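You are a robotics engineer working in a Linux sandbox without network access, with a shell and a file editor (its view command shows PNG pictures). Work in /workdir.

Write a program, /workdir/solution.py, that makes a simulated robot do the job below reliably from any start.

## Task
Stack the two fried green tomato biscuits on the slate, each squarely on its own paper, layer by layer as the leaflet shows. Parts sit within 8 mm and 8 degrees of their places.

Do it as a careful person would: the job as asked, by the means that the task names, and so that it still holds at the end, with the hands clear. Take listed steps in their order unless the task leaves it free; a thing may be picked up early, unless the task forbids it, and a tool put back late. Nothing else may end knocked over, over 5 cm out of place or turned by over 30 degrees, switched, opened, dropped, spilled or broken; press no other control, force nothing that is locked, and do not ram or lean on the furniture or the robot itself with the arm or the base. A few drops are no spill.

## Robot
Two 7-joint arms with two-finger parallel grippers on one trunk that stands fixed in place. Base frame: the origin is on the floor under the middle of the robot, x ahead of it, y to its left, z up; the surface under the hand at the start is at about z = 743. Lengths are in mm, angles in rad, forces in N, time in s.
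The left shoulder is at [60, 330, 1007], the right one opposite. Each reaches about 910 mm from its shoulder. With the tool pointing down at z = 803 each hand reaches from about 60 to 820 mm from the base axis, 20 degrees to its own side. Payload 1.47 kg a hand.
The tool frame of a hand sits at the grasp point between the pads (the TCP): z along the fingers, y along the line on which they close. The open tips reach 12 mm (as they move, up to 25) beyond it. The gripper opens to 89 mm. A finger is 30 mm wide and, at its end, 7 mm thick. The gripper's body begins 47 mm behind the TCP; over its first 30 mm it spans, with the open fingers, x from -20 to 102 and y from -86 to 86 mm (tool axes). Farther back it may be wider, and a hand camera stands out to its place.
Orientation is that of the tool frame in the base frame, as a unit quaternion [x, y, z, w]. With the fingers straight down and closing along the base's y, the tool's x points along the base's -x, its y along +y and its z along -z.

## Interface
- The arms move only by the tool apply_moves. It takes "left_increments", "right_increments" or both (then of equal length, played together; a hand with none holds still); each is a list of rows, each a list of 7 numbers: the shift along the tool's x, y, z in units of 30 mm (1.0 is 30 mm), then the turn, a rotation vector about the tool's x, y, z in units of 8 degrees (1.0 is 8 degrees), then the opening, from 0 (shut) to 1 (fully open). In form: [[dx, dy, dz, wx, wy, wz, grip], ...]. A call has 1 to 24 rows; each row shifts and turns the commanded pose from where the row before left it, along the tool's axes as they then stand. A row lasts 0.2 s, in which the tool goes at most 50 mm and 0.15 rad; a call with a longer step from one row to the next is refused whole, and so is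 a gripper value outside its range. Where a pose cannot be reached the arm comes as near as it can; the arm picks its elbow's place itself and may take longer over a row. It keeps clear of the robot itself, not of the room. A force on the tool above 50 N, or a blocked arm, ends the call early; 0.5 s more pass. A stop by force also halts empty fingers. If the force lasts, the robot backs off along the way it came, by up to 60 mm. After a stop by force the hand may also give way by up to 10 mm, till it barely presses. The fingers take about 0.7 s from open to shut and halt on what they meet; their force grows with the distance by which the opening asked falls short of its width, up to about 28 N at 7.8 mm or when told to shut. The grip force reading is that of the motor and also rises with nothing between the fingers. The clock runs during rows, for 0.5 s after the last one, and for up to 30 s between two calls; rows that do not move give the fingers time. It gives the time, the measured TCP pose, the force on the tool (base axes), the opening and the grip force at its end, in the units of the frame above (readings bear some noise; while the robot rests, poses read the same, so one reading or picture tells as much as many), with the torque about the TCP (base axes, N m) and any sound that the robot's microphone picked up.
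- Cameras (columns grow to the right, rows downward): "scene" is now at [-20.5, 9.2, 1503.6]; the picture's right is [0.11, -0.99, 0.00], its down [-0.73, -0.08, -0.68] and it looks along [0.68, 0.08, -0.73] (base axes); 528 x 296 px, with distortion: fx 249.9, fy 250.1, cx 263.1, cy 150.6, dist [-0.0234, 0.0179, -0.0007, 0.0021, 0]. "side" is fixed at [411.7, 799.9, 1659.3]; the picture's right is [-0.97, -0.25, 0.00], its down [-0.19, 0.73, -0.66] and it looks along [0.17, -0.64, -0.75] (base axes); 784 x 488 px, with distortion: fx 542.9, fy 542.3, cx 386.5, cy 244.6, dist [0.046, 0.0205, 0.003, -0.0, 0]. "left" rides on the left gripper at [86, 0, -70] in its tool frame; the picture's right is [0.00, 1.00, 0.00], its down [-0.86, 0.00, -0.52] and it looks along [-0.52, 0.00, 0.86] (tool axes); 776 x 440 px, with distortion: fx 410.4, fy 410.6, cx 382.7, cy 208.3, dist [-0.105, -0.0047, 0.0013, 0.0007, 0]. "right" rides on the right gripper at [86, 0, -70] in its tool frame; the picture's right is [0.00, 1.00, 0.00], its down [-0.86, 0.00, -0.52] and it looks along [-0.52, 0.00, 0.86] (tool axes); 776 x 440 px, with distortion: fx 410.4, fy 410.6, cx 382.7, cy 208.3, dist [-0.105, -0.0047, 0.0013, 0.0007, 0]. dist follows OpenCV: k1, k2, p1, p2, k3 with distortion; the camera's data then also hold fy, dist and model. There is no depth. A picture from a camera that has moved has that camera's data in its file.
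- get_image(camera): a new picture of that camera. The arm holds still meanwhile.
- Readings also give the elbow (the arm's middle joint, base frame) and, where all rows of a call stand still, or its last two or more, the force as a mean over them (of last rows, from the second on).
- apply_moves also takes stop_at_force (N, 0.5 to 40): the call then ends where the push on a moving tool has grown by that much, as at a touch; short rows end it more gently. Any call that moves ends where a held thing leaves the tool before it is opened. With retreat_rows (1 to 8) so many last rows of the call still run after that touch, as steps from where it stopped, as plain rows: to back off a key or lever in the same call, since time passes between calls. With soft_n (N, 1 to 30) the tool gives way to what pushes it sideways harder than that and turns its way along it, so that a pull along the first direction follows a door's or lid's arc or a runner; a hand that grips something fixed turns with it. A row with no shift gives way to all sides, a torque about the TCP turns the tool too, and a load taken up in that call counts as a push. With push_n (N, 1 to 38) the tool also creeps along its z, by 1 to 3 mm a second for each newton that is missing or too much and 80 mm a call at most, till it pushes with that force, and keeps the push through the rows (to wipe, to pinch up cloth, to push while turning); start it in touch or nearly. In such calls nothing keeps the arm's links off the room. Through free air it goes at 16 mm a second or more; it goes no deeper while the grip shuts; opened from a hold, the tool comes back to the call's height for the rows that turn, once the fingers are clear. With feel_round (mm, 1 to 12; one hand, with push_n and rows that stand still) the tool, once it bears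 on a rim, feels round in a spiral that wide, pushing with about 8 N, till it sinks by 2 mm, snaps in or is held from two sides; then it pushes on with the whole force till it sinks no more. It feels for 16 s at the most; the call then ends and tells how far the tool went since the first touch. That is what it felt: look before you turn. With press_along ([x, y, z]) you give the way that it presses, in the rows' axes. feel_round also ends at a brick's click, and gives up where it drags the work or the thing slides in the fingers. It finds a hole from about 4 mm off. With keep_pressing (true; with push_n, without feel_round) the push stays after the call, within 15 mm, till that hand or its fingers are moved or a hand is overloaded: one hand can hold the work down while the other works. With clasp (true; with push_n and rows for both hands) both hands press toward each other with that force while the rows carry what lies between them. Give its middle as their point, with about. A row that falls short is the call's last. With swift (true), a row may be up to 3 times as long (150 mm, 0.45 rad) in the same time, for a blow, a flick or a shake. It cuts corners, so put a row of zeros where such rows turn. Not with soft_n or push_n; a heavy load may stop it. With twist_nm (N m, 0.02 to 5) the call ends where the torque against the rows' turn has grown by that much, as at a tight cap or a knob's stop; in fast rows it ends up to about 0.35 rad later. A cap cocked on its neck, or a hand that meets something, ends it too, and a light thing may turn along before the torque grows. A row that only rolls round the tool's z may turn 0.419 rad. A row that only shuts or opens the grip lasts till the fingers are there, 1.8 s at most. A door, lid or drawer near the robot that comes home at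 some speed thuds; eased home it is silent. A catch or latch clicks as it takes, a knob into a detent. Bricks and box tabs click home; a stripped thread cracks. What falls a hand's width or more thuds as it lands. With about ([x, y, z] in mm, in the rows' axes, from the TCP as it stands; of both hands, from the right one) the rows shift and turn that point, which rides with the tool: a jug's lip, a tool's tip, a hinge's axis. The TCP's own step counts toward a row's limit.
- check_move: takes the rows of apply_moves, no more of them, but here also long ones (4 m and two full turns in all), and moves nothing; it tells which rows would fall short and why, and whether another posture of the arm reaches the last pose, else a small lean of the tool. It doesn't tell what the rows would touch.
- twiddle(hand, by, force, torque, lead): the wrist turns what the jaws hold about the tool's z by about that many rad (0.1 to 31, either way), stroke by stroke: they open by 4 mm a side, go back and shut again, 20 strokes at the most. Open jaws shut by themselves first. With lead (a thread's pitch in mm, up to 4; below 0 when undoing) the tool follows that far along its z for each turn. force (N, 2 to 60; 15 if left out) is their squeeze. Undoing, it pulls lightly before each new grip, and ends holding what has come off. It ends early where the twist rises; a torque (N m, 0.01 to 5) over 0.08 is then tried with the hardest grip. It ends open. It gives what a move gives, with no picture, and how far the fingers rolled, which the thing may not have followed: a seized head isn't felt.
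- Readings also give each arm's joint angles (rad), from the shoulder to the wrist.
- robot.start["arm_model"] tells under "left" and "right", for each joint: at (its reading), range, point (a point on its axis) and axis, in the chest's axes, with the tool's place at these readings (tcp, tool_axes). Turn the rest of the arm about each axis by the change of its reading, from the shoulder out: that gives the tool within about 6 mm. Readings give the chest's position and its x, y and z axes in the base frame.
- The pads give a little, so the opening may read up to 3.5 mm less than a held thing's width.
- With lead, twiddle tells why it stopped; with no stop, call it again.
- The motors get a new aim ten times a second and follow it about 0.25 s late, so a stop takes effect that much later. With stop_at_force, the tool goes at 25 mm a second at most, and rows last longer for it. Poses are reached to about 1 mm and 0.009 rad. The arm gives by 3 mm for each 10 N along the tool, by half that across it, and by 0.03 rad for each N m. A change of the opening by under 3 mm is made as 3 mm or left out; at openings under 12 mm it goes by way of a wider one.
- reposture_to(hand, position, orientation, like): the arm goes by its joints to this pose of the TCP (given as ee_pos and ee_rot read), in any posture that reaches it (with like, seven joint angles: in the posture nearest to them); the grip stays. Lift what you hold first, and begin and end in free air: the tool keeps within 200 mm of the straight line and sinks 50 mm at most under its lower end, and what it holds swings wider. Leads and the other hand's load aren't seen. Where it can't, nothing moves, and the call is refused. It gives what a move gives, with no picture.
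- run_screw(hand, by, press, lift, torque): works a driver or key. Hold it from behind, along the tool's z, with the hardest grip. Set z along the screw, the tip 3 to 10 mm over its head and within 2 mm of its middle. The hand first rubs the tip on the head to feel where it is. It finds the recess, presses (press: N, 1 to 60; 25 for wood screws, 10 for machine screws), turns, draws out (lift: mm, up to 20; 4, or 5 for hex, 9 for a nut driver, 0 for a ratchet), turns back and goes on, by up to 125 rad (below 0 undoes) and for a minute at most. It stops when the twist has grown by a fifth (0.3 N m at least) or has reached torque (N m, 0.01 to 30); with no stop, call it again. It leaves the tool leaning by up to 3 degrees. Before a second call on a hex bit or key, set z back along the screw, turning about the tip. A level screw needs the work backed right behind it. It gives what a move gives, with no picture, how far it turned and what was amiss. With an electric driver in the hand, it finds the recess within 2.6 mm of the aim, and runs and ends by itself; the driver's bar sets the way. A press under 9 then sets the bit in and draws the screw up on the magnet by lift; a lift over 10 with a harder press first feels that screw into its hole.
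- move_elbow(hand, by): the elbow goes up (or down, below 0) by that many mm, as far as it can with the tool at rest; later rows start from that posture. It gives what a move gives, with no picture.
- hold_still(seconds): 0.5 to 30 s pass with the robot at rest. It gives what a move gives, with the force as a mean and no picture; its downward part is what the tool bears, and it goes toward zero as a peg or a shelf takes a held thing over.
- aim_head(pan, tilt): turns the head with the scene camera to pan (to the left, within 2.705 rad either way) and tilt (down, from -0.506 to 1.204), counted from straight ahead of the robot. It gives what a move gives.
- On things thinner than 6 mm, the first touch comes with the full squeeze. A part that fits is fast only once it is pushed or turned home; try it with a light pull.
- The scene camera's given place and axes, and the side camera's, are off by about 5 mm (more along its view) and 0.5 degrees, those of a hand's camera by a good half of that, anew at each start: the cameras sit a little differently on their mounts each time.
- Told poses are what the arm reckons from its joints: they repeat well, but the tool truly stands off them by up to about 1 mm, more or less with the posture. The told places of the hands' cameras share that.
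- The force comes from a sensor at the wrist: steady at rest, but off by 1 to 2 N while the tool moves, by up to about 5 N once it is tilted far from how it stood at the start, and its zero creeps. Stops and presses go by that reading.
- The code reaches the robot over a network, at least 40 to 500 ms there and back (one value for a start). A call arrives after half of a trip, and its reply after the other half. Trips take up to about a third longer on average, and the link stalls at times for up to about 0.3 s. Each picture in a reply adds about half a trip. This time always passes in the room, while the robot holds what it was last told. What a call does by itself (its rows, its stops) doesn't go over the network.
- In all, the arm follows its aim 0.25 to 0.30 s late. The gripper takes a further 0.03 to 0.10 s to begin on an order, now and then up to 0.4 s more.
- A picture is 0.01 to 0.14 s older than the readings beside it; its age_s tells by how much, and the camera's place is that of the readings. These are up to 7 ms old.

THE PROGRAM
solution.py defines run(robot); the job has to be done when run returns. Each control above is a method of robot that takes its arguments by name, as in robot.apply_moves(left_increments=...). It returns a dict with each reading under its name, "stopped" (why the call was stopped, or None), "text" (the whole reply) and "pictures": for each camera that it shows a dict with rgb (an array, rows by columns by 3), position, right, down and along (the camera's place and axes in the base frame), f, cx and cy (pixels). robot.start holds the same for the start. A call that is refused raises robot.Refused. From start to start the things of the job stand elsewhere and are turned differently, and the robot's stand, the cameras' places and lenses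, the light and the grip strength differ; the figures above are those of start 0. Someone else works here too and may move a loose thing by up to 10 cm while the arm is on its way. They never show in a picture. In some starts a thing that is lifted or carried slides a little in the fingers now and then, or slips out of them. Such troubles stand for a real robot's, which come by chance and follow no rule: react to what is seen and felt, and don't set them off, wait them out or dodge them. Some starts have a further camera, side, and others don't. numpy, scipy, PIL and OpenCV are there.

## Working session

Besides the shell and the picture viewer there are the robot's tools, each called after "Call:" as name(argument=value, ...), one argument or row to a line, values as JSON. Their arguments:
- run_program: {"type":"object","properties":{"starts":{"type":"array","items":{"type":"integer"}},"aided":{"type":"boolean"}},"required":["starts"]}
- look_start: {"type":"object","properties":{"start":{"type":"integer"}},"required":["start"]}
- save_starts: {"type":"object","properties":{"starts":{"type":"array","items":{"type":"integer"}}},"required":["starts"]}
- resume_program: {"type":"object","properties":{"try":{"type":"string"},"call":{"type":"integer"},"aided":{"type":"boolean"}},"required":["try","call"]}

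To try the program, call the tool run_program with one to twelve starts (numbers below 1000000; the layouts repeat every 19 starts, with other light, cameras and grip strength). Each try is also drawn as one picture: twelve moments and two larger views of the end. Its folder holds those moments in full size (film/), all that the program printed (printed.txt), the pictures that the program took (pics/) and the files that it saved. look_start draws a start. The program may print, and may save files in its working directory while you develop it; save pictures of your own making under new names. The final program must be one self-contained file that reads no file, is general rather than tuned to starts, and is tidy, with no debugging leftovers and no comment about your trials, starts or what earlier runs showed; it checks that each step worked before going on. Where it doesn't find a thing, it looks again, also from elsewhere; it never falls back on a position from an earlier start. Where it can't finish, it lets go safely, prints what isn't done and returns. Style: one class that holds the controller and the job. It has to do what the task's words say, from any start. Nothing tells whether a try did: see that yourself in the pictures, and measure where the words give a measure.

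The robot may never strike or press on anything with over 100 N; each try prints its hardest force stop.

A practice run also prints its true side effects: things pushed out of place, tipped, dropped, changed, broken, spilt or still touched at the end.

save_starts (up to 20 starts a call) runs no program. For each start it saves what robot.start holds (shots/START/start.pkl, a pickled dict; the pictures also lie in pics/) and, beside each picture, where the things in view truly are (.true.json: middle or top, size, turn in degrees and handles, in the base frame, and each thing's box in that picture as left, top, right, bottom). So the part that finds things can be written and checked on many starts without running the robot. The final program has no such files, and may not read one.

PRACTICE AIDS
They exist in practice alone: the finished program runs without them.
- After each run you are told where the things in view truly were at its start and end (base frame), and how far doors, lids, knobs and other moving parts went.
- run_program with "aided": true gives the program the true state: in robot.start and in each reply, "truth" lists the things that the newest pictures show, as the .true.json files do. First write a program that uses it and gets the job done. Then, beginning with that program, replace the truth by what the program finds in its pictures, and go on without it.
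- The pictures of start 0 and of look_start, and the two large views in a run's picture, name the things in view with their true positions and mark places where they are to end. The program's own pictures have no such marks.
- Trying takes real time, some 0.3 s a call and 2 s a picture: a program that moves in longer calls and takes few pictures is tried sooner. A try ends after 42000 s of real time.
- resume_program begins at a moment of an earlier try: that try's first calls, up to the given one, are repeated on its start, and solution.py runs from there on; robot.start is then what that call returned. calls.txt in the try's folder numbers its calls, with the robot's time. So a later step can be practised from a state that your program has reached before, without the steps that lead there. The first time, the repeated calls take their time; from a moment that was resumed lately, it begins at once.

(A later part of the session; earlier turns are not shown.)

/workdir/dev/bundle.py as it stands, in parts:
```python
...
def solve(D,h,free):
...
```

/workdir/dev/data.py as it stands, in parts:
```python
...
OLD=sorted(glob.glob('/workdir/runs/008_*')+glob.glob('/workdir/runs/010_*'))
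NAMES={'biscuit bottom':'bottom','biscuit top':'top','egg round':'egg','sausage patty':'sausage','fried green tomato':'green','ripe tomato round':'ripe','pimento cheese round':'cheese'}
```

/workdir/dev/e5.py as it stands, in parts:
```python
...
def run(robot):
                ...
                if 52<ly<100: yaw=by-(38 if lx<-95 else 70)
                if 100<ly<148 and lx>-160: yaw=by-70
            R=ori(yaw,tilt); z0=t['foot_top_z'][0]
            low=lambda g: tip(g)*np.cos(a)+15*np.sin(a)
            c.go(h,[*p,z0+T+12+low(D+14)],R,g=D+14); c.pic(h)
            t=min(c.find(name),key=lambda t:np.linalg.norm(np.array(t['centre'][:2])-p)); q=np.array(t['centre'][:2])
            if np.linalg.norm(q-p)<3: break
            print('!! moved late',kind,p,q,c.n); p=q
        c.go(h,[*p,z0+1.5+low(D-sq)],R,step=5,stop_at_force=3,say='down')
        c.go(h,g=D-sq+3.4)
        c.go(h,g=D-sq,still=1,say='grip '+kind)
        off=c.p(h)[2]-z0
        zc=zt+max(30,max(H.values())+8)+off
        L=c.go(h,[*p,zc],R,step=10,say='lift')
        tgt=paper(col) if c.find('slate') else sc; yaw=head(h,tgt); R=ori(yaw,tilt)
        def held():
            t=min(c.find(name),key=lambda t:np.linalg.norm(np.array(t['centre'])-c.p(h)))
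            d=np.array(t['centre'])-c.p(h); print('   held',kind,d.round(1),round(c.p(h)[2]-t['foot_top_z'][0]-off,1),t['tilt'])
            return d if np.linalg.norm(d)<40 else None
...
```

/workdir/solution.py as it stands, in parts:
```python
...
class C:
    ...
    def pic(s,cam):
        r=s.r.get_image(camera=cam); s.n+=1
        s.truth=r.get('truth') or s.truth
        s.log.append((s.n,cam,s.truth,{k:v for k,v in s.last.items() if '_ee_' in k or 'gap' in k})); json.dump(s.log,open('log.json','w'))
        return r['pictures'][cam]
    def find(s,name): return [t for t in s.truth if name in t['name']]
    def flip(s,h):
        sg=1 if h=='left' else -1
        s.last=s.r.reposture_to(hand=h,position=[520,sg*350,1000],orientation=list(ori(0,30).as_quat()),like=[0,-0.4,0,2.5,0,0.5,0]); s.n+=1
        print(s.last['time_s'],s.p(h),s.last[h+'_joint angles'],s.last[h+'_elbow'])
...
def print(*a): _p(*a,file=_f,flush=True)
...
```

```bash
cd /workdir && cat > dev/main.py <<'E'
"""Stacks two fried green tomato biscuits on the slate, layer by layer as the leaflet shows.

The tool leans forward so that the hand's camera looks straight down. Everything is found in the
pictures of the two hand cameras. Lengths are in mm and angles in rad, in the base frame.
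"""
from itertools import product
from types import SimpleNamespace as Record

import cv2
import numpy as np
from scipy import ndimage
from scipy.spatial.transform import Rotation

# The leaflet's layers in their order, each with the colour of the paper that it goes on.
LEAFLET = [("bottom", "red"), ("bottom", "blue"),
           ("green tomato", "blue"), ("sausage", "red"),
           ("ripe tomato", "blue"), ("green tomato", "red"),
           ("egg", "blue"), ("cheese", "red"),
           ("top", "red"), ("top", "blue")]

# squeeze: how far the fingers close on the part. firm: whether that shows in the grip force.
# outline: the radius of its visible edge (for the egg, the yolk's) and how far under its top
# that edge begins and ends.
PARTS = {
    "bottom": Record(width=54, height=14, squeeze=0.6, firm=True, outline=(26.9, 2.2, 12.9)),
    "top": Record(width=54, height=20, squeeze=0.6, firm=True, outline=(26.4, 5.1, 18.6)),
    "cheese": Record(width=50, height=11, squeeze=0.6, firm=True, outline=(24.5, 2.0, 8.0)),
    "egg": Record(width=54, height=12, squeeze=1.1, firm=False, outline=(11.8, 0.0, 0.0)),
    "sausage": Record(width=52, height=13, squeeze=1.1, firm=False, outline=(25.4, 3.3, 9.0)),
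    "green tomato": Record(width=57, height=14, squeeze=1.1, firm=False, outline=(27.9, 3.2, 10.6)),
    "ripe tomato": Record(width=55, height=11, squeeze=0.7, firm=False, outline=(27.2, 2.3, 8.2)),
}
SLATE = Record(half=(120, 65), height=11, paper_half=41.1, papers={"red": -58, "blue": 58})
PAN = Record(half=(140, 100), height=13, floor=4, rim=5)

SIDE = {"left": 1, "right": -1}
SHOULDER = {"left": np.array([60, 330, 1007]), "right": np.array([60, -330, 1007])}
REACH = 840  # level distance from a shoulder up to which a leaning tool gets down to the table
CAMERA_AXES = np.array([[0, 1, 0], [-0.8557, 0, -0.5174], [-0.5174, 0, 0.8557]])  # in tool axes
CAMERA_AHEAD = 43  # of the TCP, at the usual lean
FINGER_CORNERS = np.array([[14.0, 0, 11.5], [-12.5, 0, 10.6]])  # of an open tip, in tool axes
LEAN = np.radians(30)
OPEN = 89.0
FLOOR_GAP = 2.2  # between the shut fingertips and what the part lies on
TOUCH = 3.0  # N
TOLERANCE = 5.0  # a layer farther than this from its paper's middle is laid again
UP = np.array([0.0, 0.0, 1.0])


def direction(angle):
    """The level unit vector for each angle."""
    return np.stack([np.cos(angle), np.sin(angle), np.zeros_like(angle)], -1)


def circle(count):
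    return direction(np.linspace(0, 2 * np.pi, count, endpoint=False))


def turned(points, yaw):
    return Rotation.from_euler("z", yaw).apply(points)


def apart(a, b):
    """The level distance between points."""
    return np.linalg.norm((a - b)[..., :2], axis=-1)


def at_height(point, z):
    return np.array([point[0], point[1], z])


def attitude(heading, lean=LEAN):
    """The tool's orientation with its fingers leaning toward the heading."""
    return Rotation.from_euler("xyz", [np.pi, -lean, heading])


def fingertip(gap):
    """How far the tips reach beyond the TCP: they swing forward as they close."""
    return np.sqrt(55.0 ** 2 - (gap / 2 - 9) ** 2) - 28.75


def finger_depth(gap, lean):
    """How far the fingers' lowest corner lies under the TCP."""
    return fingertip(gap) * np.cos(lean) + 15 * np.sin(lean)


def saturation(rgb):
    return 1 - rgb.min(-1) / np.maximum(rgb.max(-1), 1)


def opponent(rgb):
    """Log brightness and two colour differences, whose steps don't depend on the light."""
    r, g, b = np.moveaxis(np.log(rgb + 25), -1, 0)
    return np.stack([(r + g + b) / 3, 2 * (r - g), 0.75 * (r + g - 2 * b)], -1)


def slope(profiles):
    return 5 * ndimage.gaussian_filter1d(profiles, 2.0, axis=1, order=1, mode="nearest")


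class BiscuitStacker:
    def __init__(self, robot):
        self.robot = robot
        self.reading = robot.start
        self.hand = "left"
        self.gap = OPEN
        self.view = None
        self.cameras = {}
        self.height_error = dict.fromkeys(SIDE, 0.0)
        self.extra_squeeze = dict.fromkeys(PARTS, 0.0)
        self.blocked_headings = []
        self.surveys = 0
        self.table = 743.0  # a first guess; the slate's picture gives the real height
        self.slate = None
        self.pans = []
        self.loose = []
        self.held = None
        self.stacks = {paper: [] for paper in SLATE.papers}
        self.stack_tops = {}

    # ---- The job

    def run(self):
        try:
            self.get_ready()
            self.build()
            print("Both biscuits are stacked.")
        except (RuntimeError, self.robot.Refused) as reason:
            missing = [f"{kind} on the {paper} paper" for kind, paper in self.layers_to_lay()]
            print(f"Stopped: {reason}. Not done: {', '.join(missing) or 'the last check'}.")
        try:
            if self.held:
                self.set_aside()
            self.park()
        except (RuntimeError, self.robot.Refused) as reason:
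            print(f"The {self.hand} hand is not parked: {reason}.")

    def get_ready(self):
        for self.hand in SIDE:
            self.unfold()
        for self.hand in SIDE:
            self.calibrate_camera()
        self.survey(lambda: self.slate)

    def build(self):
        for _ in range(4 * len(LEAFLET)):
            layers = self.layers_to_lay()
            if layers:
                self.lay(*layers[0])
            elif all(self.check_stack(paper) for paper in self.stacks):
                return
        raise RuntimeError("too many tries failed")

    def layers_to_lay(self):
        return [(kind, paper) for kind, paper in LEAFLET if kind not in self.stacks[paper]]

    def lay(self, kind, paper):
        """One try at laying a layer. The stack's record grows only if the layer is seen there."""
        part = self.find(kind, paper)
        if not self.pick_up(part, paper):
            return
        if not self.reaches(self.hand, self.place_on(paper)):
            self.set_aside(self.place_on(paper))
        elif self.approach_stack(paper):
            if self.stacks[paper] and not self.looks_square(paper):
                self.set_aside()
            elif self.put_down(lambda: self.seen_place_on(paper)):
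                self.stacks[paper].append(kind)
            self.check_stack(paper)

    def find(self, kind, paper):
        """A loose part of this kind, just seen from above by the hand that is to take it."""
        def candidates():
            return [part for part in self.loose if part.kind == kind]

        def first_choice():
            return min(candidates(), key=lambda p: apart(p.top, self.slate.top) - 5 * p.top[2])

        for _ in range(8):
            self.survey(candidates)
            spot, place = first_choice().top, self.place_on(paper)
            self.use(min(SIDE, key=lambda hand: (not self.reaches(hand, spot),
                                                 not self.reaches(hand, place),
                                                 apart(SHOULDER[hand], spot))))
            for aside in (0, 70, -70):
                self.look_at(spot + [0, aside, 0])
                if any(apart(part.top, spot) < 25 for part in candidates()):
                    return min(candidates(), key=lambda part: apart(part.top, spot))
        raise RuntimeError(f"no {kind} was found")

    def check_stack(self, paper):
        """Looks whether the top layer sits well. If not, it counts as a loose part again."""
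        if not self.stacks[paper]:
            return False
        for aside in ([0, 0, 0], [-30, 60, 0], [-30, -60, 0]):
            self.look_at(self.place_on(paper) + aside)
            self.survey(lambda: self.view.shows_slate)
            if self.looks_square(paper):
                return True
        self.stacks[paper].pop()
        self.look_at(self.place_on(paper))
        return False

    def looks_square(self, paper):
        top = self.stack_tops.get(paper)
        return top is not None and apart(top, self.place_on(paper)) < TOLERANCE

    def place_on(self, paper):
        """Where the middle of the next layer's underside belongs."""
        height = sum(PARTS[kind].height for kind in self.stacks[paper])
        return self.slate.top + SLATE.papers[paper] * direction(self.slate.yaw) + height * UP

    def seen_place_on(self, paper):
        return self.place_on(paper) if self.view.shows_slate else None

    # ---- Picking and placing

    def pick_up(self, part, paper):
        shape = PARTS[part.kind]
        grip = self.plan_grip(part, self.place_on(paper))
        turn = attitude(grip.heading, grip.lean)
        hover = part.top + grip.offset + (12 + finger_depth(grip.opening, grip.lean)) * UP
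        self.move(hover + 30 * UP, turn, gap=grip.opening)
        self.move(hover, step=15)
        self.observe()
        part = self.see_again(part.kind, part.top)
        if part is None:
            return False
        if not self.lower_around(part, grip):
            self.blocked_headings.append((part.top, grip.heading))
            return False
        self.squeeze(part.kind)
        self.loose = [other for other in self.loose
                      if other.kind != part.kind or apart(other.top, part.top) > 15]
        top = at_height(part.top, self.foot_of(part) + shape.height + self.height_error[self.hand])
        self.held = Record(kind=part.kind, lean=grip.lean,
                           top=turn.inv().apply(top - self.position()))
        if self.carry(at_height(self.held_foot(), self.carry_height()), turn, step=10):
            return True
        self.extra_squeeze[part.kind] = min(self.extra_squeeze[part.kind] + 0.3, 0.9)
        return False

    def lower_around(self, part, grip):
        """Brings the open fingers down beside the part, feeling for its floor if there is room."""
        turn = attitude(grip.heading, grip.lean)
        foot = self.foot_of(part)
        base = at_height(part.top + grip.offset, foot)
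        self.move(at_height(base, self.position()[2]), turn)
        lift = max(grip.lowest - foot, 0) + FLOOR_GAP
        target = base + (lift + finger_depth(PARTS[part.kind].width, grip.lean)) * UP
        if not self.move(target + self.height_error[self.hand] * UP, turn, step=4, touch=True):
            return False
        if grip.can_feel:
            floor = base + finger_depth(grip.opening, grip.lean) * UP
            if not self.move(floor - 6 * UP, turn, step=0.8, touch=True):
                self.height_error[self.hand] = np.clip(self.position()[2] - floor[2], -4, 4)
        return self.settle(target + self.height_error[self.hand] * UP, turn)

    def squeeze(self, kind):
        """Closes just far enough to hold. The fingers make no steps of under 3 mm."""
        shape = PARTS[kind]
        gap = shape.width - shape.squeeze - self.extra_squeeze[kind]
        for tighter in (0.0, 0.4, 0.8):
            self.move(gap=gap - tighter + 3.9)
            self.move(gap=gap - tighter, wait=1)
            if not shape.firm or np.mean([self.grip_force() for _ in range(3)]) > 0.5:
                return

    def approach_stack(self, paper):
        """Carries the part to where the camera sees the stack past it, following a moved slate."""
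        for higher in (0, 0, 60, 0, 140, 0, 200, 0):
            place = self.place_on(paper)
            heading = self.heading_to(place)
            foot = at_height(place - 66 * direction(heading), self.carry_height() + higher)
            if not self.carry(foot, attitude(heading, self.held.lean)):
                return False
            if self.view.shows_slate and apart(place, self.place_on(paper)) < 10:
                return True
        self.set_aside()
        self.survey(lambda: self.view.shows_slate)
        return False

    def put_down(self, locate):
        """Lays the held part on locate(), which gives None if the last picture doesn't show it."""
        place = locate()
        turn = attitude(self.heading_to(place), self.held.lean)
        if not self.carry(at_height(place, self.carry_height()), turn):
            return False
        for _ in range(3):
            if not self.carry(place + 10 * UP, turn, step=10):
                return False
            place = locate()
            if place is None or apart(place, self.held_foot()) > 15:
                self.set_aside()
                return False
            if apart(place, self.held_foot()) < 2.5:
                break
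        self.move(self.position() + place + 0.3 * UP - self.held_foot(), turn, step=2, touch=True)
        self.let_go()
        return True

    def set_aside(self, near=None):
        """Lays the held part on a free, flat spot in reach."""
        near = self.position() if near is None else near
        spots = [self.slate.top + [x, y, 0]
                 for x, y in product(range(-180, 61, 20), range(-300, 301, 20))]
        patch = np.concatenate([radius * circle(24) for radius in (15, 35, 55)])
        for spot in sorted(spots, key=lambda spot: apart(spot, near)):
            ground = self.relief(spot + patch, margin=5)
            if (np.ptp(ground) < 1 and ground[0] < self.table + PAN.floor + 1
                    and 480 < apart(spot, SHOULDER[self.hand]) < REACH - 60):
                if self.carry(at_height(self.held_foot(), self.carry_height()), self.turn()):
                    self.put_down(lambda: at_height(spot, ground[0]))
                self.look_at(at_height(spot, ground[0]))
                return
        raise RuntimeError("there is no free spot to lay a part on")

    def carry(self, foot, turn, step=20):
        """Moves the held part's underside to foot and looks whether it is still in the fingers."""
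        for _ in range(4):
            offset = turn.apply(self.held.top) - PARTS[self.held.kind].height * UP
            arrived = self.move(foot - offset + self.height_error[self.hand] * UP, turn, step=step)
            self.observe()
            if not self.view.shows_held:
                self.let_go()
                self.look_at(at_height(self.position(), self.table + 40))
                return False
            if arrived:
                break
        return True

    def let_go(self):
        self.move(gap=PARTS[self.held.kind].width + 14)
        self.held = None
        self.move(self.position() + 40 * UP, step=15)

    def held_foot(self):
        below = PARTS[self.held.kind].height + self.height_error[self.hand]
        return self.position() + self.turn().apply(self.held.top) - below * UP

    def carry_height(self):
        return max([self.table + 24] + [top[2] for top, _ in self.discs()]) + 12

    # ---- Planning a grip

    def plan_grip(self, part, place):
        """The heading, lean and opening that get the fingers deepest, clear of all else."""
        shape, foot = PARTS[part.kind], self.foot_of(part)
        ring = circle(24)
        tilt = self.relief(part.top + (shape.width / 2 - 4) * ring, without=part) @ ring / len(ring)
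        grips = []
        for swing, lean, room in product(np.radians(np.arange(-90, 91, 6)),
                                         np.radians([30, 38, 46, 20]), (14, 8)):
            heading = self.heading_to(part.top) + swing
            ahead = fingertip(shape.width) * np.sin(lean) - 15 * np.cos(lean)
            grip = Record(heading=heading, lean=lean, opening=shape.width + room,
                          offset=-(ahead + 6 * (np.pi / 4 - lean)) * direction(heading))
            grip.lowest, roomy = (max(self.lowest_grip(part, grip, margin), foot)
                                  for margin in (1.5, 5))
            grip.can_feel = (foot <= self.table + PAN.floor
                             and self.lowest_grip(part, grip, 9) <= foot + 0.1)
            blocked = sum(apart(spot, part.top) < 10 and abs(tried - heading) < 0.3
                          for spot, tried in self.blocked_headings)
            grip.cost = (1.5 * (grip.lowest - foot) + 0.5 * (roomy - foot) + 4 * blocked
                         + abs(swing) + swing ** 2 + 8 * abs(lean - LEAN) + (14 - room) / 5
                         + abs(np.cross(tilt, direction(heading))[2]))
            grips.append(grip)
        for grip in sorted(grips, key=lambda grip: grip.cost)[:120]:
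            depth = finger_depth(shape.width, grip.lean)
            poses = [(at_height(part.top + grip.offset, foot + depth + up),
                      attitude(grip.heading, grip.lean)) for up in (60, -4, 80)]
            if self.reaches(self.hand, place):
                poses.append((place + depth * UP, attitude(self.heading_to(place), grip.lean)))
            if self.can_pass(poses):
                return grip
        raise RuntimeError(f"the {part.kind} is out of reach")

    def lowest_grip(self, part, grip, margin):
        """The height down to which the fingers' lowest corner can go in this grip."""
        width = PARTS[part.kind].width
        points = [(x, y, -47) for x in (-20, 20, 60, 102) for y in range(-80, 81, 20)]
        for gap, side in product((grip.opening, width), (-1, 1)):
            outline = ([(x, y, 0) for x in range(-15, 16, 5) for y in (0, 7)]
                       + [(-15, y, back) for y in (0, 8) for back in (3, 6, 10, 15, 25)]
                       + [(x, 22, 38) for x in (-15, 15)])
            points += [(x, side * (gap / 2 + y), fingertip(gap) - back) for x, y, back in outline]
        points = attitude(grip.heading, grip.lean).apply(points)
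        ground = self.relief(part.top + grip.offset + points, margin, without=part)
        return (ground - points[:, 2]).max() - finger_depth(width, grip.lean)

    def foot_of(self, part):
        """The height of a part's underside: as seen, within the range of what lies under it."""
        shape = PARTS[part.kind]
        under = self.relief(part.top + (shape.width / 2 - 4) * circle(24), without=part)
        return np.clip(part.top[2] - shape.height, under.min(), under.max())

    def relief(self, points, margin=0.0, without=None):
        """The height of what is known to stand at each point, or within the margin of it."""
        def inside(board, model, border):
            local = turned(points - board.top, -board.yaw)[:, :2]
            return (abs(local) - model.half).max(1) < border

        levels = [SLATE.height * inside(self.slate, SLATE, margin)]
        for pan in self.pans:
            levels.append(np.where(inside(pan, PAN, -PAN.rim - margin), PAN.floor,
                                   PAN.height * inside(pan, PAN, margin)))
        for top, radius in self.discs(without):
            levels.append((top[2] - self.table) * (apart(points, top) < radius + margin))
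        return self.table + np.max(levels, 0)

    def discs(self, without=None):
        """The top and radius of each loose part and each stack."""
        parts = [part for part in self.loose if without is None
                 or part.kind != without.kind or apart(part.top, without.top) > 15]
        return ([(part.top, PARTS[part.kind].width / 2) for part in parts]
                + [(self.place_on(paper), 29) for paper in self.stacks if self.stacks[paper]])

    # ---- Looking

    def survey(self, found):
        """Looks over the table, each round from somewhat other places, until found() is true."""
        for _ in range(4):
            if found():
                return
            shift = min(self.surveys, 1) * 55 * direction(2.4 * self.surveys)
            self.surveys += 1
            for hand in sorted(SIDE, key=lambda hand: hand != self.hand):
                self.use(hand)
                for x, y in ((610, 60), (660, 300), (500, 380), (490, 100)):
                    self.travel(shift + [x, SIDE[hand] * y, 1010], attitude(0))
                    self.observe()
                    if found():
                        return
        raise RuntimeError("something that is needed can't be seen on the table")

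    def look_at(self, spot):
        heading = self.heading_to(spot)
        distance = min(apart(spot, SHOULDER[self.hand]) - CAMERA_AHEAD, REACH - 50)
        position = SHOULDER[self.hand] + distance * direction(heading)
        self.travel(at_height(position, max(spot[2], self.table + 15) + 140), attitude(heading))
        self.observe()

    def observe(self):
        """Takes a picture and brings all that it shows up to date."""
        self.view = self.make_view(self.photograph())
        self.view.shows_held = self.held is not None and self.track_held()
        parts = self.detect_parts()
        self.loose = [old for old in self.loose if not self.in_plain_sight(old.top)
                      and all(apart(old.top, new.top) > 25 for new in parts)]
        for part in parts:
            self.hide_disc(part.top, part.top[2] - self.table - PAN.floor)
        self.view.shows_slate = self.update_slate()
        self.update_pans()
        self.stack_tops = {}
        for part in parts:
            paper = self.stack_with(part)
            if paper:
                self.stack_tops[paper] = self.on_sight_line(part.top, self.place_on(paper)[2])
            else:
                self.loose.append(part)

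    def stack_with(self, part):
        """The paper of the stack whose top layer this part is, if any."""
        for paper, layers in self.stacks.items():
            if layers and layers[-1] == part.kind:
                place = self.place_on(paper)
                if (apart(self.on_sight_line(part.top, place[2]), place) < 20
                        and abs(part.top[2] - place[2]) < 0.08 * (self.view.eye[2] - place[2])):
                    return paper
        return None

    def see_again(self, kind, spot):
        """The loose part of this kind that the last picture shows at the spot, if any."""
        for part in self.loose:
            if part.kind == kind and part.view is self.view and apart(part.top, spot) < 6:
                return part
        return None

    def track_held(self):
        """Finds the held part between the fingers and notes how it sits there now."""
        expected = self.position() + self.turn().apply(self.held.top)
        for guess in [expected] + [expected + shift for shift in 7 * circle(6)]:
            top, support, _ = self.fit_disc(self.held.kind, guess)
            if support > 0.75 and abs(top[2] - expected[2]) < 9 and apart(top, expected) < 16:
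                if abs(top[2] - expected[2]) < 4:
                    top = self.on_sight_line(top, expected[2])
                self.held.top = self.turn().inv().apply(top - self.position())
                self.hide_disc(top, PARTS[self.held.kind].height)
                return True
        return False

    def update_slate(self):
        slate = self.slate and self.fit_board(SLATE, self.slate.top, self.slate.yaw)
        slate = slate or next(iter(self.search_boards(SLATE, 0.6)), None)
        if slate is None:
            return False
        if self.slate is None:
            self.table = slate.top[2] - SLATE.height
        slate.top[2] = self.table + SLATE.height
        self.slate = slate
        return True

    def update_pans(self):
        self.pans = [self.fit_board(PAN, pan.top, pan.yaw) or pan for pan in self.pans]
        for pan in self.search_boards(PAN, 0.45):
            self.pans = [old for old in self.pans if apart(old.top, pan.top) > 190] + [pan]

    def in_plain_sight(self, top):
        steep = apart(top, self.view.eye) < 0.6 * (self.view.eye[2] - top[2])
        return steep and self.sample((top + 30 * circle(16))[None])[1].all()

    # ---- Finding the parts in a picture

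    def detect_parts(self):
        parts = []
        for middle, radius in self.find_circles():
            kind = self.classify(middle, radius)
            if kind is None:
                continue
            size, under, _ = PARTS[kind].outline
            guess = self.view.eye + (middle - self.view.eye) * size / radius + under * UP
            top, support, share = self.fit_disc(kind, guess)
            foot = top[2] - PARTS[kind].height - self.table
            if (support > 0.7 and share > 0.7 and -0.08 * (self.view.eye[2] - top[2]) < foot < 90
                    and all(apart(top, other.top) > 20 for other in parts)):
                top = self.on_sight_line(top, top[2] - min(foot, 0))
                parts.append(Record(kind=kind, top=top, view=self.view))
        return parts

    def find_circles(self):
        """Middles and radii of round edges in a plan view, the clearest first."""
        z = self.table + 16
        distance = self.view.eye[2] - z
        zoom = distance / max(distance - 70, 115)
        step = 1.25
        grid, rgb, seen = self.plan_view(z, 0.85 * distance + 30, step)
        colour = cv2.GaussianBlur(opponent(rgb), (0, 0), 0.8)
        gx, gy = (cv2.Scharr(colour, -1, dx, 1 - dx) / 32 for dx in (1, 0))
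        weight = ndimage.minimum_filter(seen, 3) / ((gx * gx + gy * gy).sum(-1) + 0.015 ** 2)
        cos2, sin2 = (gx * gx - gy * gy).sum(-1) * weight, (2 * gx * gy).sum(-1) * weight
        circles = []
        for smallest, largest, needed in ((11, 13, 0.86), (23, 30, 0.55)):  # yolks, whole parts
            radii = np.arange(smallest, largest * zoom + step, step)
            span = int(radii[-1] / step) + 3
            x, y = np.meshgrid(*[np.arange(-span, span + 1) * step] * 2)
            scores = []
            for radius in radii:
                ring = np.exp(-0.5 * (np.hypot(x, y) - radius) ** 2)
                ring = ring / ring.sum() * np.exp(2j * np.arctan2(y, x))
                scores.append(cv2.filter2D(cos2, -1, ring.real) + cv2.filter2D(sin2, -1, ring.imag))
            best = np.max(scores, 0)
            peaks = ((best > needed) & (best == ndimage.maximum_filter(best, 25))
                     & (apart(grid, self.view.eye) < 0.85 * distance))
            circles += zip(best[peaks], grid[peaks], radii[np.argmax(scores, 0)[peaks]])
        return [entry[1:] for entry in sorted(circles, key=lambda entry: -entry[0])]

    def classify(self, middle, radius):
        """The kind of part that fills this circle, by its colours, or None."""
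        is_yolk = self.view.eye[2] - (self.view.eye[2] - middle[2]) * 22 / radius < self.table
        radii = np.linspace(0.1, 0.85, 16) * radius * (2.2 if is_yolk else 1)
        rgb, seen = self.sample(middle + radii[:, None, None] * circle(90))
        if seen.mean() < 0.95:
            return None
        hues, colourful, values = np.moveaxis(cv2.cvtColor(rgb / 255, cv2.COLOR_RGB2HSV), -1, 0)
        hues = (hues + 120) % 360 - 120
        hue, colour, value = (np.median(layer[9:]) for layer in (hues, colourful, values))
        if np.median(colourful[:4]) > colour + 0.25:
            return "egg" if is_yolk and 25 < np.median(hues[:4]) < 70 else None
        if is_yolk:
            return None
        if colour < 0.32 and value > 0.35 and (28 < hue < 90 or value > 0.97):
            return "bottom" if hue > 28 else None
        if colour < 0.15 or not -10 < hue < 70:
            return None
        if hue < 26:
            return "ripe tomato" if hue < 10 * (colour + value) + 1.5 else "sausage"
        if np.percentile(hues[9:], 96) > hue + 14:
            return "green tomato"
        flecks = -np.percentile((hues - ndimage.median_filter(hues, (5, 7)))[4:], 1.5)
        return "cheese" if flecks > (2 if radius < 26 else 4) else "top"

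    def fit_disc(self, kind, top):
        """Fits a part's outline near top. Gives the fitted top, the share of the visible outline
        that lies on an edge, and the share of the outline that is visible."""
        radius, upper, lower = PARTS[kind].outline
        middle, normals = top - upper * UP, circle(90)
        jacobian = np.c_[normals[:, :2], np.ones(len(normals))]
        for reach in (6, 4):
            rim = self.silhouette(middle + radius * normals, normals, lower - upper)
            offsets, rgb, seen = self.profiles(rim, normals, reach)
            aside = 2.5 * (offsets[1] - offsets[0]) * np.cross(UP, normals)
            before, after = (opponent(self.profiles(rim + side * aside, normals, reach)[1])
                             for side in (-1, 1))
            across = np.linalg.norm(slope((before + opponent(rgb) + after) / 3), axis=-1)
            along = np.linalg.norm(ndimage.gaussian_filter1d(after - before, 2.0, axis=1), axis=-1)
            strength = across * (along < 0.6 * across) / 0.03
            change, found, visible = self.snap(offsets, strength, seen, jacobian)
            sight = middle + [*change[:2], 0] - self.view.eye
            middle = self.view.eye + sight * radius / (radius + change[2])
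        return middle + upper * UP, found.sum() / max(visible.sum(), 30), visible.mean()

    # ---- Finding the slate and the pans in a picture

    def search_boards(self, model, needed):
        """The slates or pans in the picture, found by a template in all turns, the best first."""
        z, step = self.table + model.height, 4.0
        if self.view.eye[2] - z < 200:
            return []
        grid, rgb, seen = self.plan_view(z, self.view.eye[2] - z, step)
        body = saturation(rgb) < 0.3
        if model is SLATE:
            body &= rgb.max(-1) < 0.7 * np.median(rgb.max(-1)[seen])
        tint = 1.0 * (rgb[..., 2] > 1.25 * rgb[..., 0]) - (rgb[..., 0] > 1.5 * rgb[..., 1])
        maps = [(layer * seen).astype(np.float32) for layer in (2.0 * body - 1, tint * ~body)]
        x, y = np.meshgrid(*[np.arange(-48, 49) * step] * 2)
        yaws = np.radians(np.arange(0, 360 if model is SLATE else 180, 3.0))
        scores = []
        for yaw in yaws:
            u, v = x * np.cos(yaw) + y * np.sin(yaw), y * np.cos(yaw) - x * np.sin(yaw)
            outside = np.maximum(abs(u) - model.half[0], abs(v) - model.half[1])
            templates = [np.clip(-outside / step, -1, 1) * (abs(outside) < 16)]
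            if model is SLATE:
                papers = np.maximum(abs(abs(u) - SLATE.papers["blue"]), abs(v)) < SLATE.paper_half
                templates.append(0.25 * np.sign(u) * papers)
            scores.append(sum(cv2.filter2D(layer, -1, template, borderType=cv2.BORDER_CONSTANT)
                              for layer, template in zip(maps, templates))
                          / abs(templates[0]).sum())
        best, best_yaw = np.max(scores, 0), yaws[np.argmax(scores, 0)]
        peaks = np.argwhere((best > needed) & (best == ndimage.maximum_filter(best, 61)))
        boards = [self.fit_board(model, grid[row, column], best_yaw[row, column])
                  for row, column in sorted(peaks, key=lambda peak: -best[tuple(peak)])]
        return [board for board in boards if board]

    def fit_board(self, model, top, yaw):
        """The slate or pan near this pose, fitted to its edges, or None if they aren't there."""
        if model is SLATE:
            points, normals = self.rectangle(model.half, 5)
            depth = np.full(len(points), model.height - 1)
            square, outward = self.rectangle([model.paper_half] * 2, 3)
            for along in model.papers.values():
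                points, normals = np.r_[points, square + [along, 0, 0]], np.r_[normals, -outward]
                depth = np.r_[depth, np.zeros(len(square))]
        else:
            (points, normals), depth = self.rectangle(model.half, 20), 0
        for reach in (9, 5, 3):
            arms, facing = turned(points, yaw), turned(normals, yaw)
            edge = self.silhouette(top + arms, facing, depth)
            offsets, rgb, seen = self.profiles(edge, facing, reach)
            sight = edge - self.view.eye
            jacobian = np.c_[facing[:, :2], -(sight * facing).sum(1) / sight[:, 2],
                             np.cross(arms, facing)[:, 2] / 100]
            light = rgb.max(-1) + 10
            rise = light / light.mean(1, keepdims=True) if model is SLATE else 2 * saturation(rgb)
            change, found, visible = self.snap(offsets, slope(rise) / 0.15, seen, jacobian)
            top, yaw = top + change[:3], yaw + change[3] / 100
        ends = normals[:, 0] != 0
        if all(found[edges].sum() > 0.75 * max(visible[edges].sum(), 20) for edges in (ends, ~ends)):
            return Record(top=top, yaw=yaw)
        return None

    @staticmethod
    def rectangle(half, corner):
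        """Points along a rectangle's sides, short of its corners, and their outward normals."""
        points, normals = [], []
        for axis, side in product((0, 1), (-1, 1)):
            extent = half[1 - axis] - corner
            for along in np.arange(-extent, extent + 0.1, 4):
                normals.append(side * np.eye(3)[axis])
                points.append(normals[-1] * half[axis] + along * np.eye(3)[1 - axis])
        return np.array(points), np.array(normals)

    @staticmethod
    def snap(offsets, strength, seen, jacobian):
        """Moves a model onto the nearest edges (strength over 1) in its profiles. Gives the change
        of its parameters, and which of its points lie on an edge and which are visible."""
        seen = ndimage.minimum_filter1d(seen, 5, axis=1)
        peaks = seen & (strength > 1) & (strength == ndimage.maximum_filter1d(strength, 3, axis=1))
        merit = peaks * np.sqrt(np.clip(strength, 0, 9))
        change = np.zeros(jacobian.shape[1])
        for width in (4.0, 3.0, 2.0, 1.5, 1.0, 1.0):
            miss = offsets - (jacobian @ change)[:, None]
            weight = merit * np.exp(-0.5 * (miss / width) ** 2)
            weighted = jacobian.T * weight.max(1)
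            change = np.linalg.solve(weighted @ jacobian + 0.3 * np.eye(len(change)),
                                     weighted @ offsets[weight.argmax(1)])
        visible = seen[np.arange(len(seen)), abs(miss).argmin(1)]
        found = visible & (peaks & (abs(miss) < 1.2)).any(1)
        return np.clip(change, offsets[0], offsets[-1]), found, visible

    # ---- The hand's camera

    def calibrate_camera(self):
        """Finds the camera's place on its mount from the fingers, and its colour cast."""
        pictures, told = [], []
        for x, y in ((520, 350), (640, 250), (500, 230), (480, 400)):
            self.move([x, SIDE[self.hand] * y, 1000], attitude(0), wait=1)
            pictures.append(self.photograph())
            told.append(self.turn().inv().apply(pictures[-1]["position"] - self.position()))
        # The fingers are what is dark in every picture.
        light = np.max([cv2.GaussianBlur(p["rgb"], (3, 3), 0).max(2) for p in pictures], 0)
        dark = ndimage.binary_opening(light < (np.percentile(light, 5) + np.median(light)) / 2)
        labels = ndimage.label(dark)[0]
        focal, middle, dist = self.lens(pictures[0])
        fingers = []
        for label in np.argsort(-np.bincount(labels.ravel())[1:])[:2] + 1:
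            rays = (np.argwhere(labels == label)[:, None, ::-1] - middle) / focal
            fingers.append(cv2.undistortPoints(rays, np.eye(3), dist)[:, 0])
        left, right = sorted(fingers, key=lambda rays: rays[:, 0].mean())
        inner = np.array([left[:, 0].max(), right[:, 0].min()])
        upper = (left[:, 1].min() + right[:, 1].min()) / 2
        front, back = FINGER_CORNERS @ CAMERA_AXES.T
        depth = self.reading[f"{self.hand}_finger_gap"] / np.ptp(inner)
        along = back[2] - depth
        mount = np.array([-inner.mean() * depth, front[1] - upper * (front[2] - along), along])
        shift = mount @ CAMERA_AXES - np.mean(told, 0)
        pixels = np.concatenate([p["rgb"][::4, ::4].reshape(-1, 3) for p in pictures]).astype(float)
        grey = pixels[(saturation(pixels) < 0.22) & (abs(pixels.max(1) - 160) < 85)]
        self.cameras[self.hand] = Record(shift=shift * (np.linalg.norm(shift) < 20),
                                         gain=np.median(grey[:, 1:2] / grey, 0))

    def photograph(self):
        return self.robot.get_image(camera=self.hand)["pictures"][self.hand]

    @staticmethod
    def lens(picture):
        return (np.array([picture["f"], picture.get("fy", picture["f"])]),
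                np.array([picture["cx"], picture["cy"]]) - 0.5,
                np.array(picture.get("dist", np.zeros(5)), float))

    def make_view(self, picture):
        """The picture with its corrected camera and a mask of what the fingers leave clear."""
        camera, rgb = self.cameras[self.hand], picture["rgb"]
        self.view = Record(
            rgb=np.where(rgb < 250, np.minimum(rgb * camera.gain, 255), rgb).astype(np.float32),
            clear=np.ones(rgb.shape[:2], np.uint8), lens=self.lens(picture),
            eye=picture["position"] + self.turn().apply(camera.shift),
            axes=np.array([picture[axis] for axis in ("right", "down", "along")]))
        for side, (thick, near, far) in product((-1, 1), ((9, 1, 40), (22, 38, 62))):
            box = [(x, side * (self.gap / 2 + y), fingertip(self.gap) - back)
                   for x, y, back in product((-15, 15), (0, thick), (near, far))]
            self.hide(self.position() + self.turn().apply(box))
        return self.view

    def hide(self, points):
        hull = cv2.convexHull(self.project(points).round().astype(np.int32))
        cv2.fillConvexPoly(self.view.clear, hull, 0)

    def hide_disc(self, top, depth):
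        rim = top + 29 * circle(20)
        self.hide(np.r_[rim, rim - depth * UP])

    def project(self, points):
        focal, middle, (k1, k2, p1, p2, k3) = self.view.lens
        local = (points - self.view.eye) @ self.view.axes.T
        x, y = np.moveaxis(local[..., :2] / np.maximum(local[..., 2:], 1), -1, 0)
        r2 = np.minimum(x * x + y * y, 2.0)
        gain = 1 + r2 * (k1 + r2 * (k2 + r2 * k3))
        bent = np.stack([x * gain + 2 * p1 * x * y + p2 * (r2 + 2 * x * x),
                         y * gain + 2 * p2 * x * y + p1 * (r2 + 2 * y * y)], -1)
        return (bent * focal + middle).astype(np.float32)

    def sample(self, points):
        """The picture's colours at a grid of points, and whether each point is in clear view."""
        pixels = self.project(points)
        return (cv2.remap(self.view.rgb, pixels, None, cv2.INTER_LINEAR, None, cv2.BORDER_REPLICATE),
                cv2.remap(self.view.clear, pixels, None, cv2.INTER_NEAREST) > 0)

    def plan_view(self, z, half, step):
        x, y = np.meshgrid(*[np.arange(-half, half, step)] * 2)
        grid = at_height(self.view.eye, z) + np.stack([x, y, 0 * x], -1)
        return (grid, *self.sample(grid))

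    def profiles(self, points, normals, reach):
        """Samples across an outline, half a pixel apart."""
        step = max(self.view.eye[2] - points[:, 2].mean(), 80) / self.view.lens[0][0] / 2
        offsets = np.arange(-reach, reach, step)
        return (offsets, *self.sample(points[:, None] + normals[:, None] * offsets[:, None]))

    def silhouette(self, points, normals, depth):
        """Where a wall faces the camera, the outline is its lower edge instead of its upper."""
        facing = ((self.view.eye - points) * normals).sum(-1) > 0
        return points - np.outer(facing * depth, UP)

    def on_sight_line(self, point, z):
        eye = self.view.eye
        return eye + (point - eye) * (z - eye[2]) / (point[2] - eye[2])

    # ---- Moving

    def position(self):
        return np.array(self.reading[f"{self.hand}_ee_pos"], float)

    def turn(self):
        return Rotation.from_quat(self.reading[f"{self.hand}_ee_rot"])

    def grip_force(self):
        self.reading = self.robot.hold_still(seconds=0.5)
        return self.reading[f"{self.hand}_gripper_force"]

    def heading_to(self, spot):
        x, y, _ = spot - SHOULDER[self.hand]
        return np.arctan2(y, x)

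    @staticmethod
    def reaches(hand, spot):
        return apart(spot, SHOULDER[hand]) < REACH

    def unfold(self):
        """Turns the wrist round, so that the camera is on the far side of the fingers."""
        for x, y, z in ((520, 350, 1000), (560, 450, 1030), (480, 250, 1000)):
            try:
                self.reading = self.robot.reposture_to(
                    hand=self.hand, position=[x, SIDE[self.hand] * y, z],
                    orientation=attitude(0).as_quat().tolist(), like=[0, -0.4, 0, 2.5, 0, 0.5, 0])
            except self.robot.Refused:
                continue
            if not self.reading["stopped"]:
                return
        raise RuntimeError(f"the {self.hand} arm can't take its working posture")

    def use(self, hand):
        if hand != self.hand:
            self.park()
            self.hand = hand

    def park(self):
        self.travel(np.array([480, SIDE[self.hand] * 400, 1000]), attitude(0))

    def travel(self, position, turn):
        """Moves the empty hand, rising clear of the stacks first."""
        if self.position()[2] < self.table + 130:
            self.move(at_height(self.position(), self.table + 140))
        self.move(position, turn, gap=OPEN)

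    def settle(self, position, turn):
        """Moves to a pose close by and corrects what is left of the error."""
        for _ in range(3):
            if np.linalg.norm(position - self.position()) < 0.7:
                break
            if not self.move(position, turn, step=3):
                return False
        return True

    def move(self, position=None, turn=None, gap=None, step=45, wait=0, touch=False):
        """Moves in a straight line, up to a touch if asked, and tells whether it got there."""
        start, start_turn = self.position(), self.turn()
        shift = np.zeros(3) if position is None else position - start
        twist = np.zeros(3) if turn is None else (start_turn.inv() * turn).as_rotvec()
        self.gap = self.gap if gap is None else gap
        count = int(max(np.linalg.norm(shift) / step, np.linalg.norm(twist) / 0.13)) + 1
        shares = np.minimum(np.arange(1, count + wait + 1) / count, 1)
        rows = self.rows([(start + share * shift, start_turn * Rotation.from_rotvec(share * twist))
                          for share in shares])
        options = {"stop_at_force": TOUCH} if touch else {}
        for first in range(0, len(rows), 24):
            options[f"{self.hand}_increments"] = rows[first:first + 24]
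            self.reading = self.robot.apply_moves(**options)
            if self.reading["stopped"]:
                return False
        return np.linalg.norm(start + shift - self.position()) < 4

    def can_pass(self, poses):
        reply = self.robot.check_move(**{f"{self.hand}_increments": self.rows(poses)})
        return "fall short" not in reply["text"]

    def rows(self, poses):
        """The increments that lead from the present pose through these poses."""
        starts = [(self.position(), self.turn())] + poses
        return [np.r_[turn.inv().apply(goal - start) / 30,
                      (turn.inv() * goal_turn).as_rotvec(degrees=True) / 8,
                      self.gap / OPEN].tolist()
                for (start, turn), (goal, goal_turn) in zip(starts, poses)]


def run(robot):
    BiscuitStacker(robot).run()
E
cat > dev/hook.py <<'E'


# ======== development logging only
import json as _json, time as _time, traceback as _tb
_f=open('out.txt','w')
def _log(*a): print(*a,file=_f,flush=True)
np.set_printoptions(precision=1,suppress=True,linewidth=200)
_N={'biscuit bottom':'bottom','biscuit top':'top','egg round':'egg','sausage patty':'sausage','fried green tomato':'green tomato','ripe tomato round':'ripe tomato','pimento cheese round':'cheese'}
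class _Robot:
    def __init__(s,r): s.r=r; s.start=r.start; s.Refused=r.Refused; s.n=0; s.truth=r.start.get('truth'); s.last=r.start; s.log=[]
    def __getattr__(s,name):
        def call(**k):
            o=getattr(s.r,name)(**k); s.n+=1; s.truth=o.get('truth') or s.truth
            if name=='get_image':
                s.log.append((s.n,k['camera'],s.truth,{a:(v.tolist() if hasattr(v,'tolist') else v) for a,v in s.last.items() if '_ee_' in a or 'gap' in a}))
            elif name=='check_move':
                if 'fall short' in o['text']: _log('   check',s.n,o['text'][:150])
            else:
                s.last=o; h=s.job.hand
                _log('     .',s.n,name[:5],h[0],o['time_s'],np.array(o[h+'_ee_pos']),'F',np.array(o[h+'_wrist_force']),'g',round(s.job.gap,1),o[h+'_finger_gap'],o[h+'_gripper_force'],(o['stopped'] or '')[:90],[o[a] for a in o if 'sound' in a] or '')
            return o
        return call
def _fmt(x):
    if isinstance(x,Record): return '{'+' '.join(f'{k}={_fmt(v)}' for k,v in vars(x).items() if k!='view')+'}'
    if isinstance(x,float): return f'{x:.2f}'
    if isinstance(x,Rotation) or callable(x): return ''
    return str(x)
class _Job(BiscuitStacker):
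    def observe(s):
        super().observe(); T=s.robot.truth or []
        def err(kind,p):
            c=[np.array([*t['centre'][:2],t['foot_top_z'][1]]) for t in T if _N.get(t['name'],t['name'])==kind or kind in t['name'][-5:]]
            return p-min(c,key=lambda q:np.linalg.norm(p-q)) if c else p
        new=[p for p in s.loose if p.view is s.view]
        _log('  obs',s.robot.n,'slate',err('slate',s.slate.top) if s.view.shows_slate else None,'pans',[err('pan',p.top) for p in s.pans],'held',s.held and (s.view.shows_held,err(s.held.kind,s.held_foot()+PARTS[s.held.kind].height*UP)),'tops',{k:(v-s.place_on(k))[:2] for k,v in s.stack_tops.items()},'new',[(p.kind,err(p.kind,p.top)) for p in new],'n',len(s.loose))
        if T:
            for p in new:
                if np.hypot(*err(p.kind,p.top)[:2])>14: _log('!! false part',s.robot.n,p.kind,p.top)
            for p in s.pans:
                e=err('pan',p.top)
                if 10<np.hypot(*e[:2])<300: _log('!! pan off',s.robot.n,e)
for _m in 'lay find pick_up plan_grip lower_around squeeze approach_stack put_down set_aside check_stack carry calibrate_camera'.split():
    def _w(name):
        def f(s,*a,**k):
            if name in('lay','set_aside'): _log('##' if name=='lay' else '!!',name,s.robot.n,*map(_fmt,a))
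            o=getattr(BiscuitStacker,name)(s,*a,**k)
            extra={'lower_around':lambda:s.height_error[s.hand],'calibrate_camera':lambda:Record(s=s.cameras[s.hand].shift,g=100*s.cameras[s.hand].gain),'squeeze':lambda:(round(PARTS[a[0]].width-s.gap,1),s.reading[s.hand+'_gripper_force'])}.get(name,lambda:'')()
            if name!='lay' and not(name=='carry' and o): _log('!!' if o is not None and not o else ' ',name,s.robot.n,*map(_fmt,a),'->',_fmt(o),_fmt(extra))
            return o
        return f
    setattr(_Job,_m,_w(_m))
def run(robot):
    r=_Robot(robot); j=r.job=_Job(r); t=_time.process_time()
    try: j.run()
    except Exception: _log(_tb.format_exc()); print(_tb.format_exc()[-600:])
    _json.dump(r.log,open('log.json','w'))
    _log('END',r.n,'calls',len(r.log),'pics',r.last['time_s'],'s cpu',round(_time.process_time()-t),'table',j.table,'surveys',j.surveys)
E
cat dev/main.py dev/hook.py > solution.py; python -c "import solution"; rm -f out.txt; wc -l dev/main.py
```

```text
876 dev/main.py
```

Call:
run_program(
  starts=[1],
  aided=true,
)

```text
start 1: the program ran to its end; ended at 527 s after 400 calls; force stops 0; side effects: none; picture: runs/015_start1/film.png
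truly, at the start (base frame, mm): serving slate middle [634.0, -96.0, 755.0], turned -106.0 degrees; biscuit bottom middle [534.0, 220.0, 760.0], turned -104.0 degrees; sausage patty middle [515.0, -399.0, 760.0], turned -91.0 degrees; fried green tomato middle [517.0, -313.0, 760.0], turned -91.0 degrees; pimento cheese round middle [677.0, -316.0, 759.0], turned -91.0 degrees; biscuit top middle [718.0, 193.0, 763.0], turned -92.0 degrees; biscuit bottom middle [556.0, 112.0, 760.0], turned -92.0 degrees; fried green tomato middle [675.0, -402.0, 760.0], turned -91.0 degrees; ripe tomato round middle [596.0, -357.0, 759.0], turned -91.0 degrees; egg round middle [637.0, 153.0, 759.0], turned -92.0 degrees; biscuit top middle [715.0, 107.0, 763.0], turned -92.0 degrees; bread pan middle [637.0, 153.0, 756.0], turned -92.0 degrees; fillings pan middle [596.0, -357.0, 756.0], turned -91.0 degrees
truly, at the end (base frame, mm): serving slate middle [634.0, -96.0, 755.0], turned -106.0 degrees; biscuit bottom middle [618.0, -152.0, 767.0], turned -126.0 degrees; sausage patty middle [649.0, -40.0, 781.0], turned -56.0 degrees; fried green tomato middle [618.0, -152.0, 781.0], turned -76.0 degrees; pimento cheese round middle [650.0, -40.0, 807.0], turned -66.0 degrees; biscuit top middle [619.0, -152.0, 821.0], turned -120.0 degrees; biscuit bottom middle [649.0, -41.0, 767.0], turned -100.0 degrees; fried green tomato middle [650.0, -40.0, 794.0], turned -58.0 degrees; ripe tomato round middle [619.0, -152.0, 794.0], turned -70.0 degrees; egg round middle [619.0, -152.0, 805.0], turned -129.0 degrees; biscuit top middle [650.0, -40.0, 822.0], turned -105.0 degrees; fillings pan middle [596.0, -357.0, 756.0], turned -91.0 degrees; bread pan middle [637.0, 153.0, 756.0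], turned -92.0 degrees; checked towel middle [573.0, -705.0, 771.0], its own corners [[545.0, -696.0, 750.0], [669.0, -652.0, 750.0], [676.0, -742.0, 750.0], [427.0, -801.0, 750.0]], 23% lying open
Both biscuits are stacked.
```

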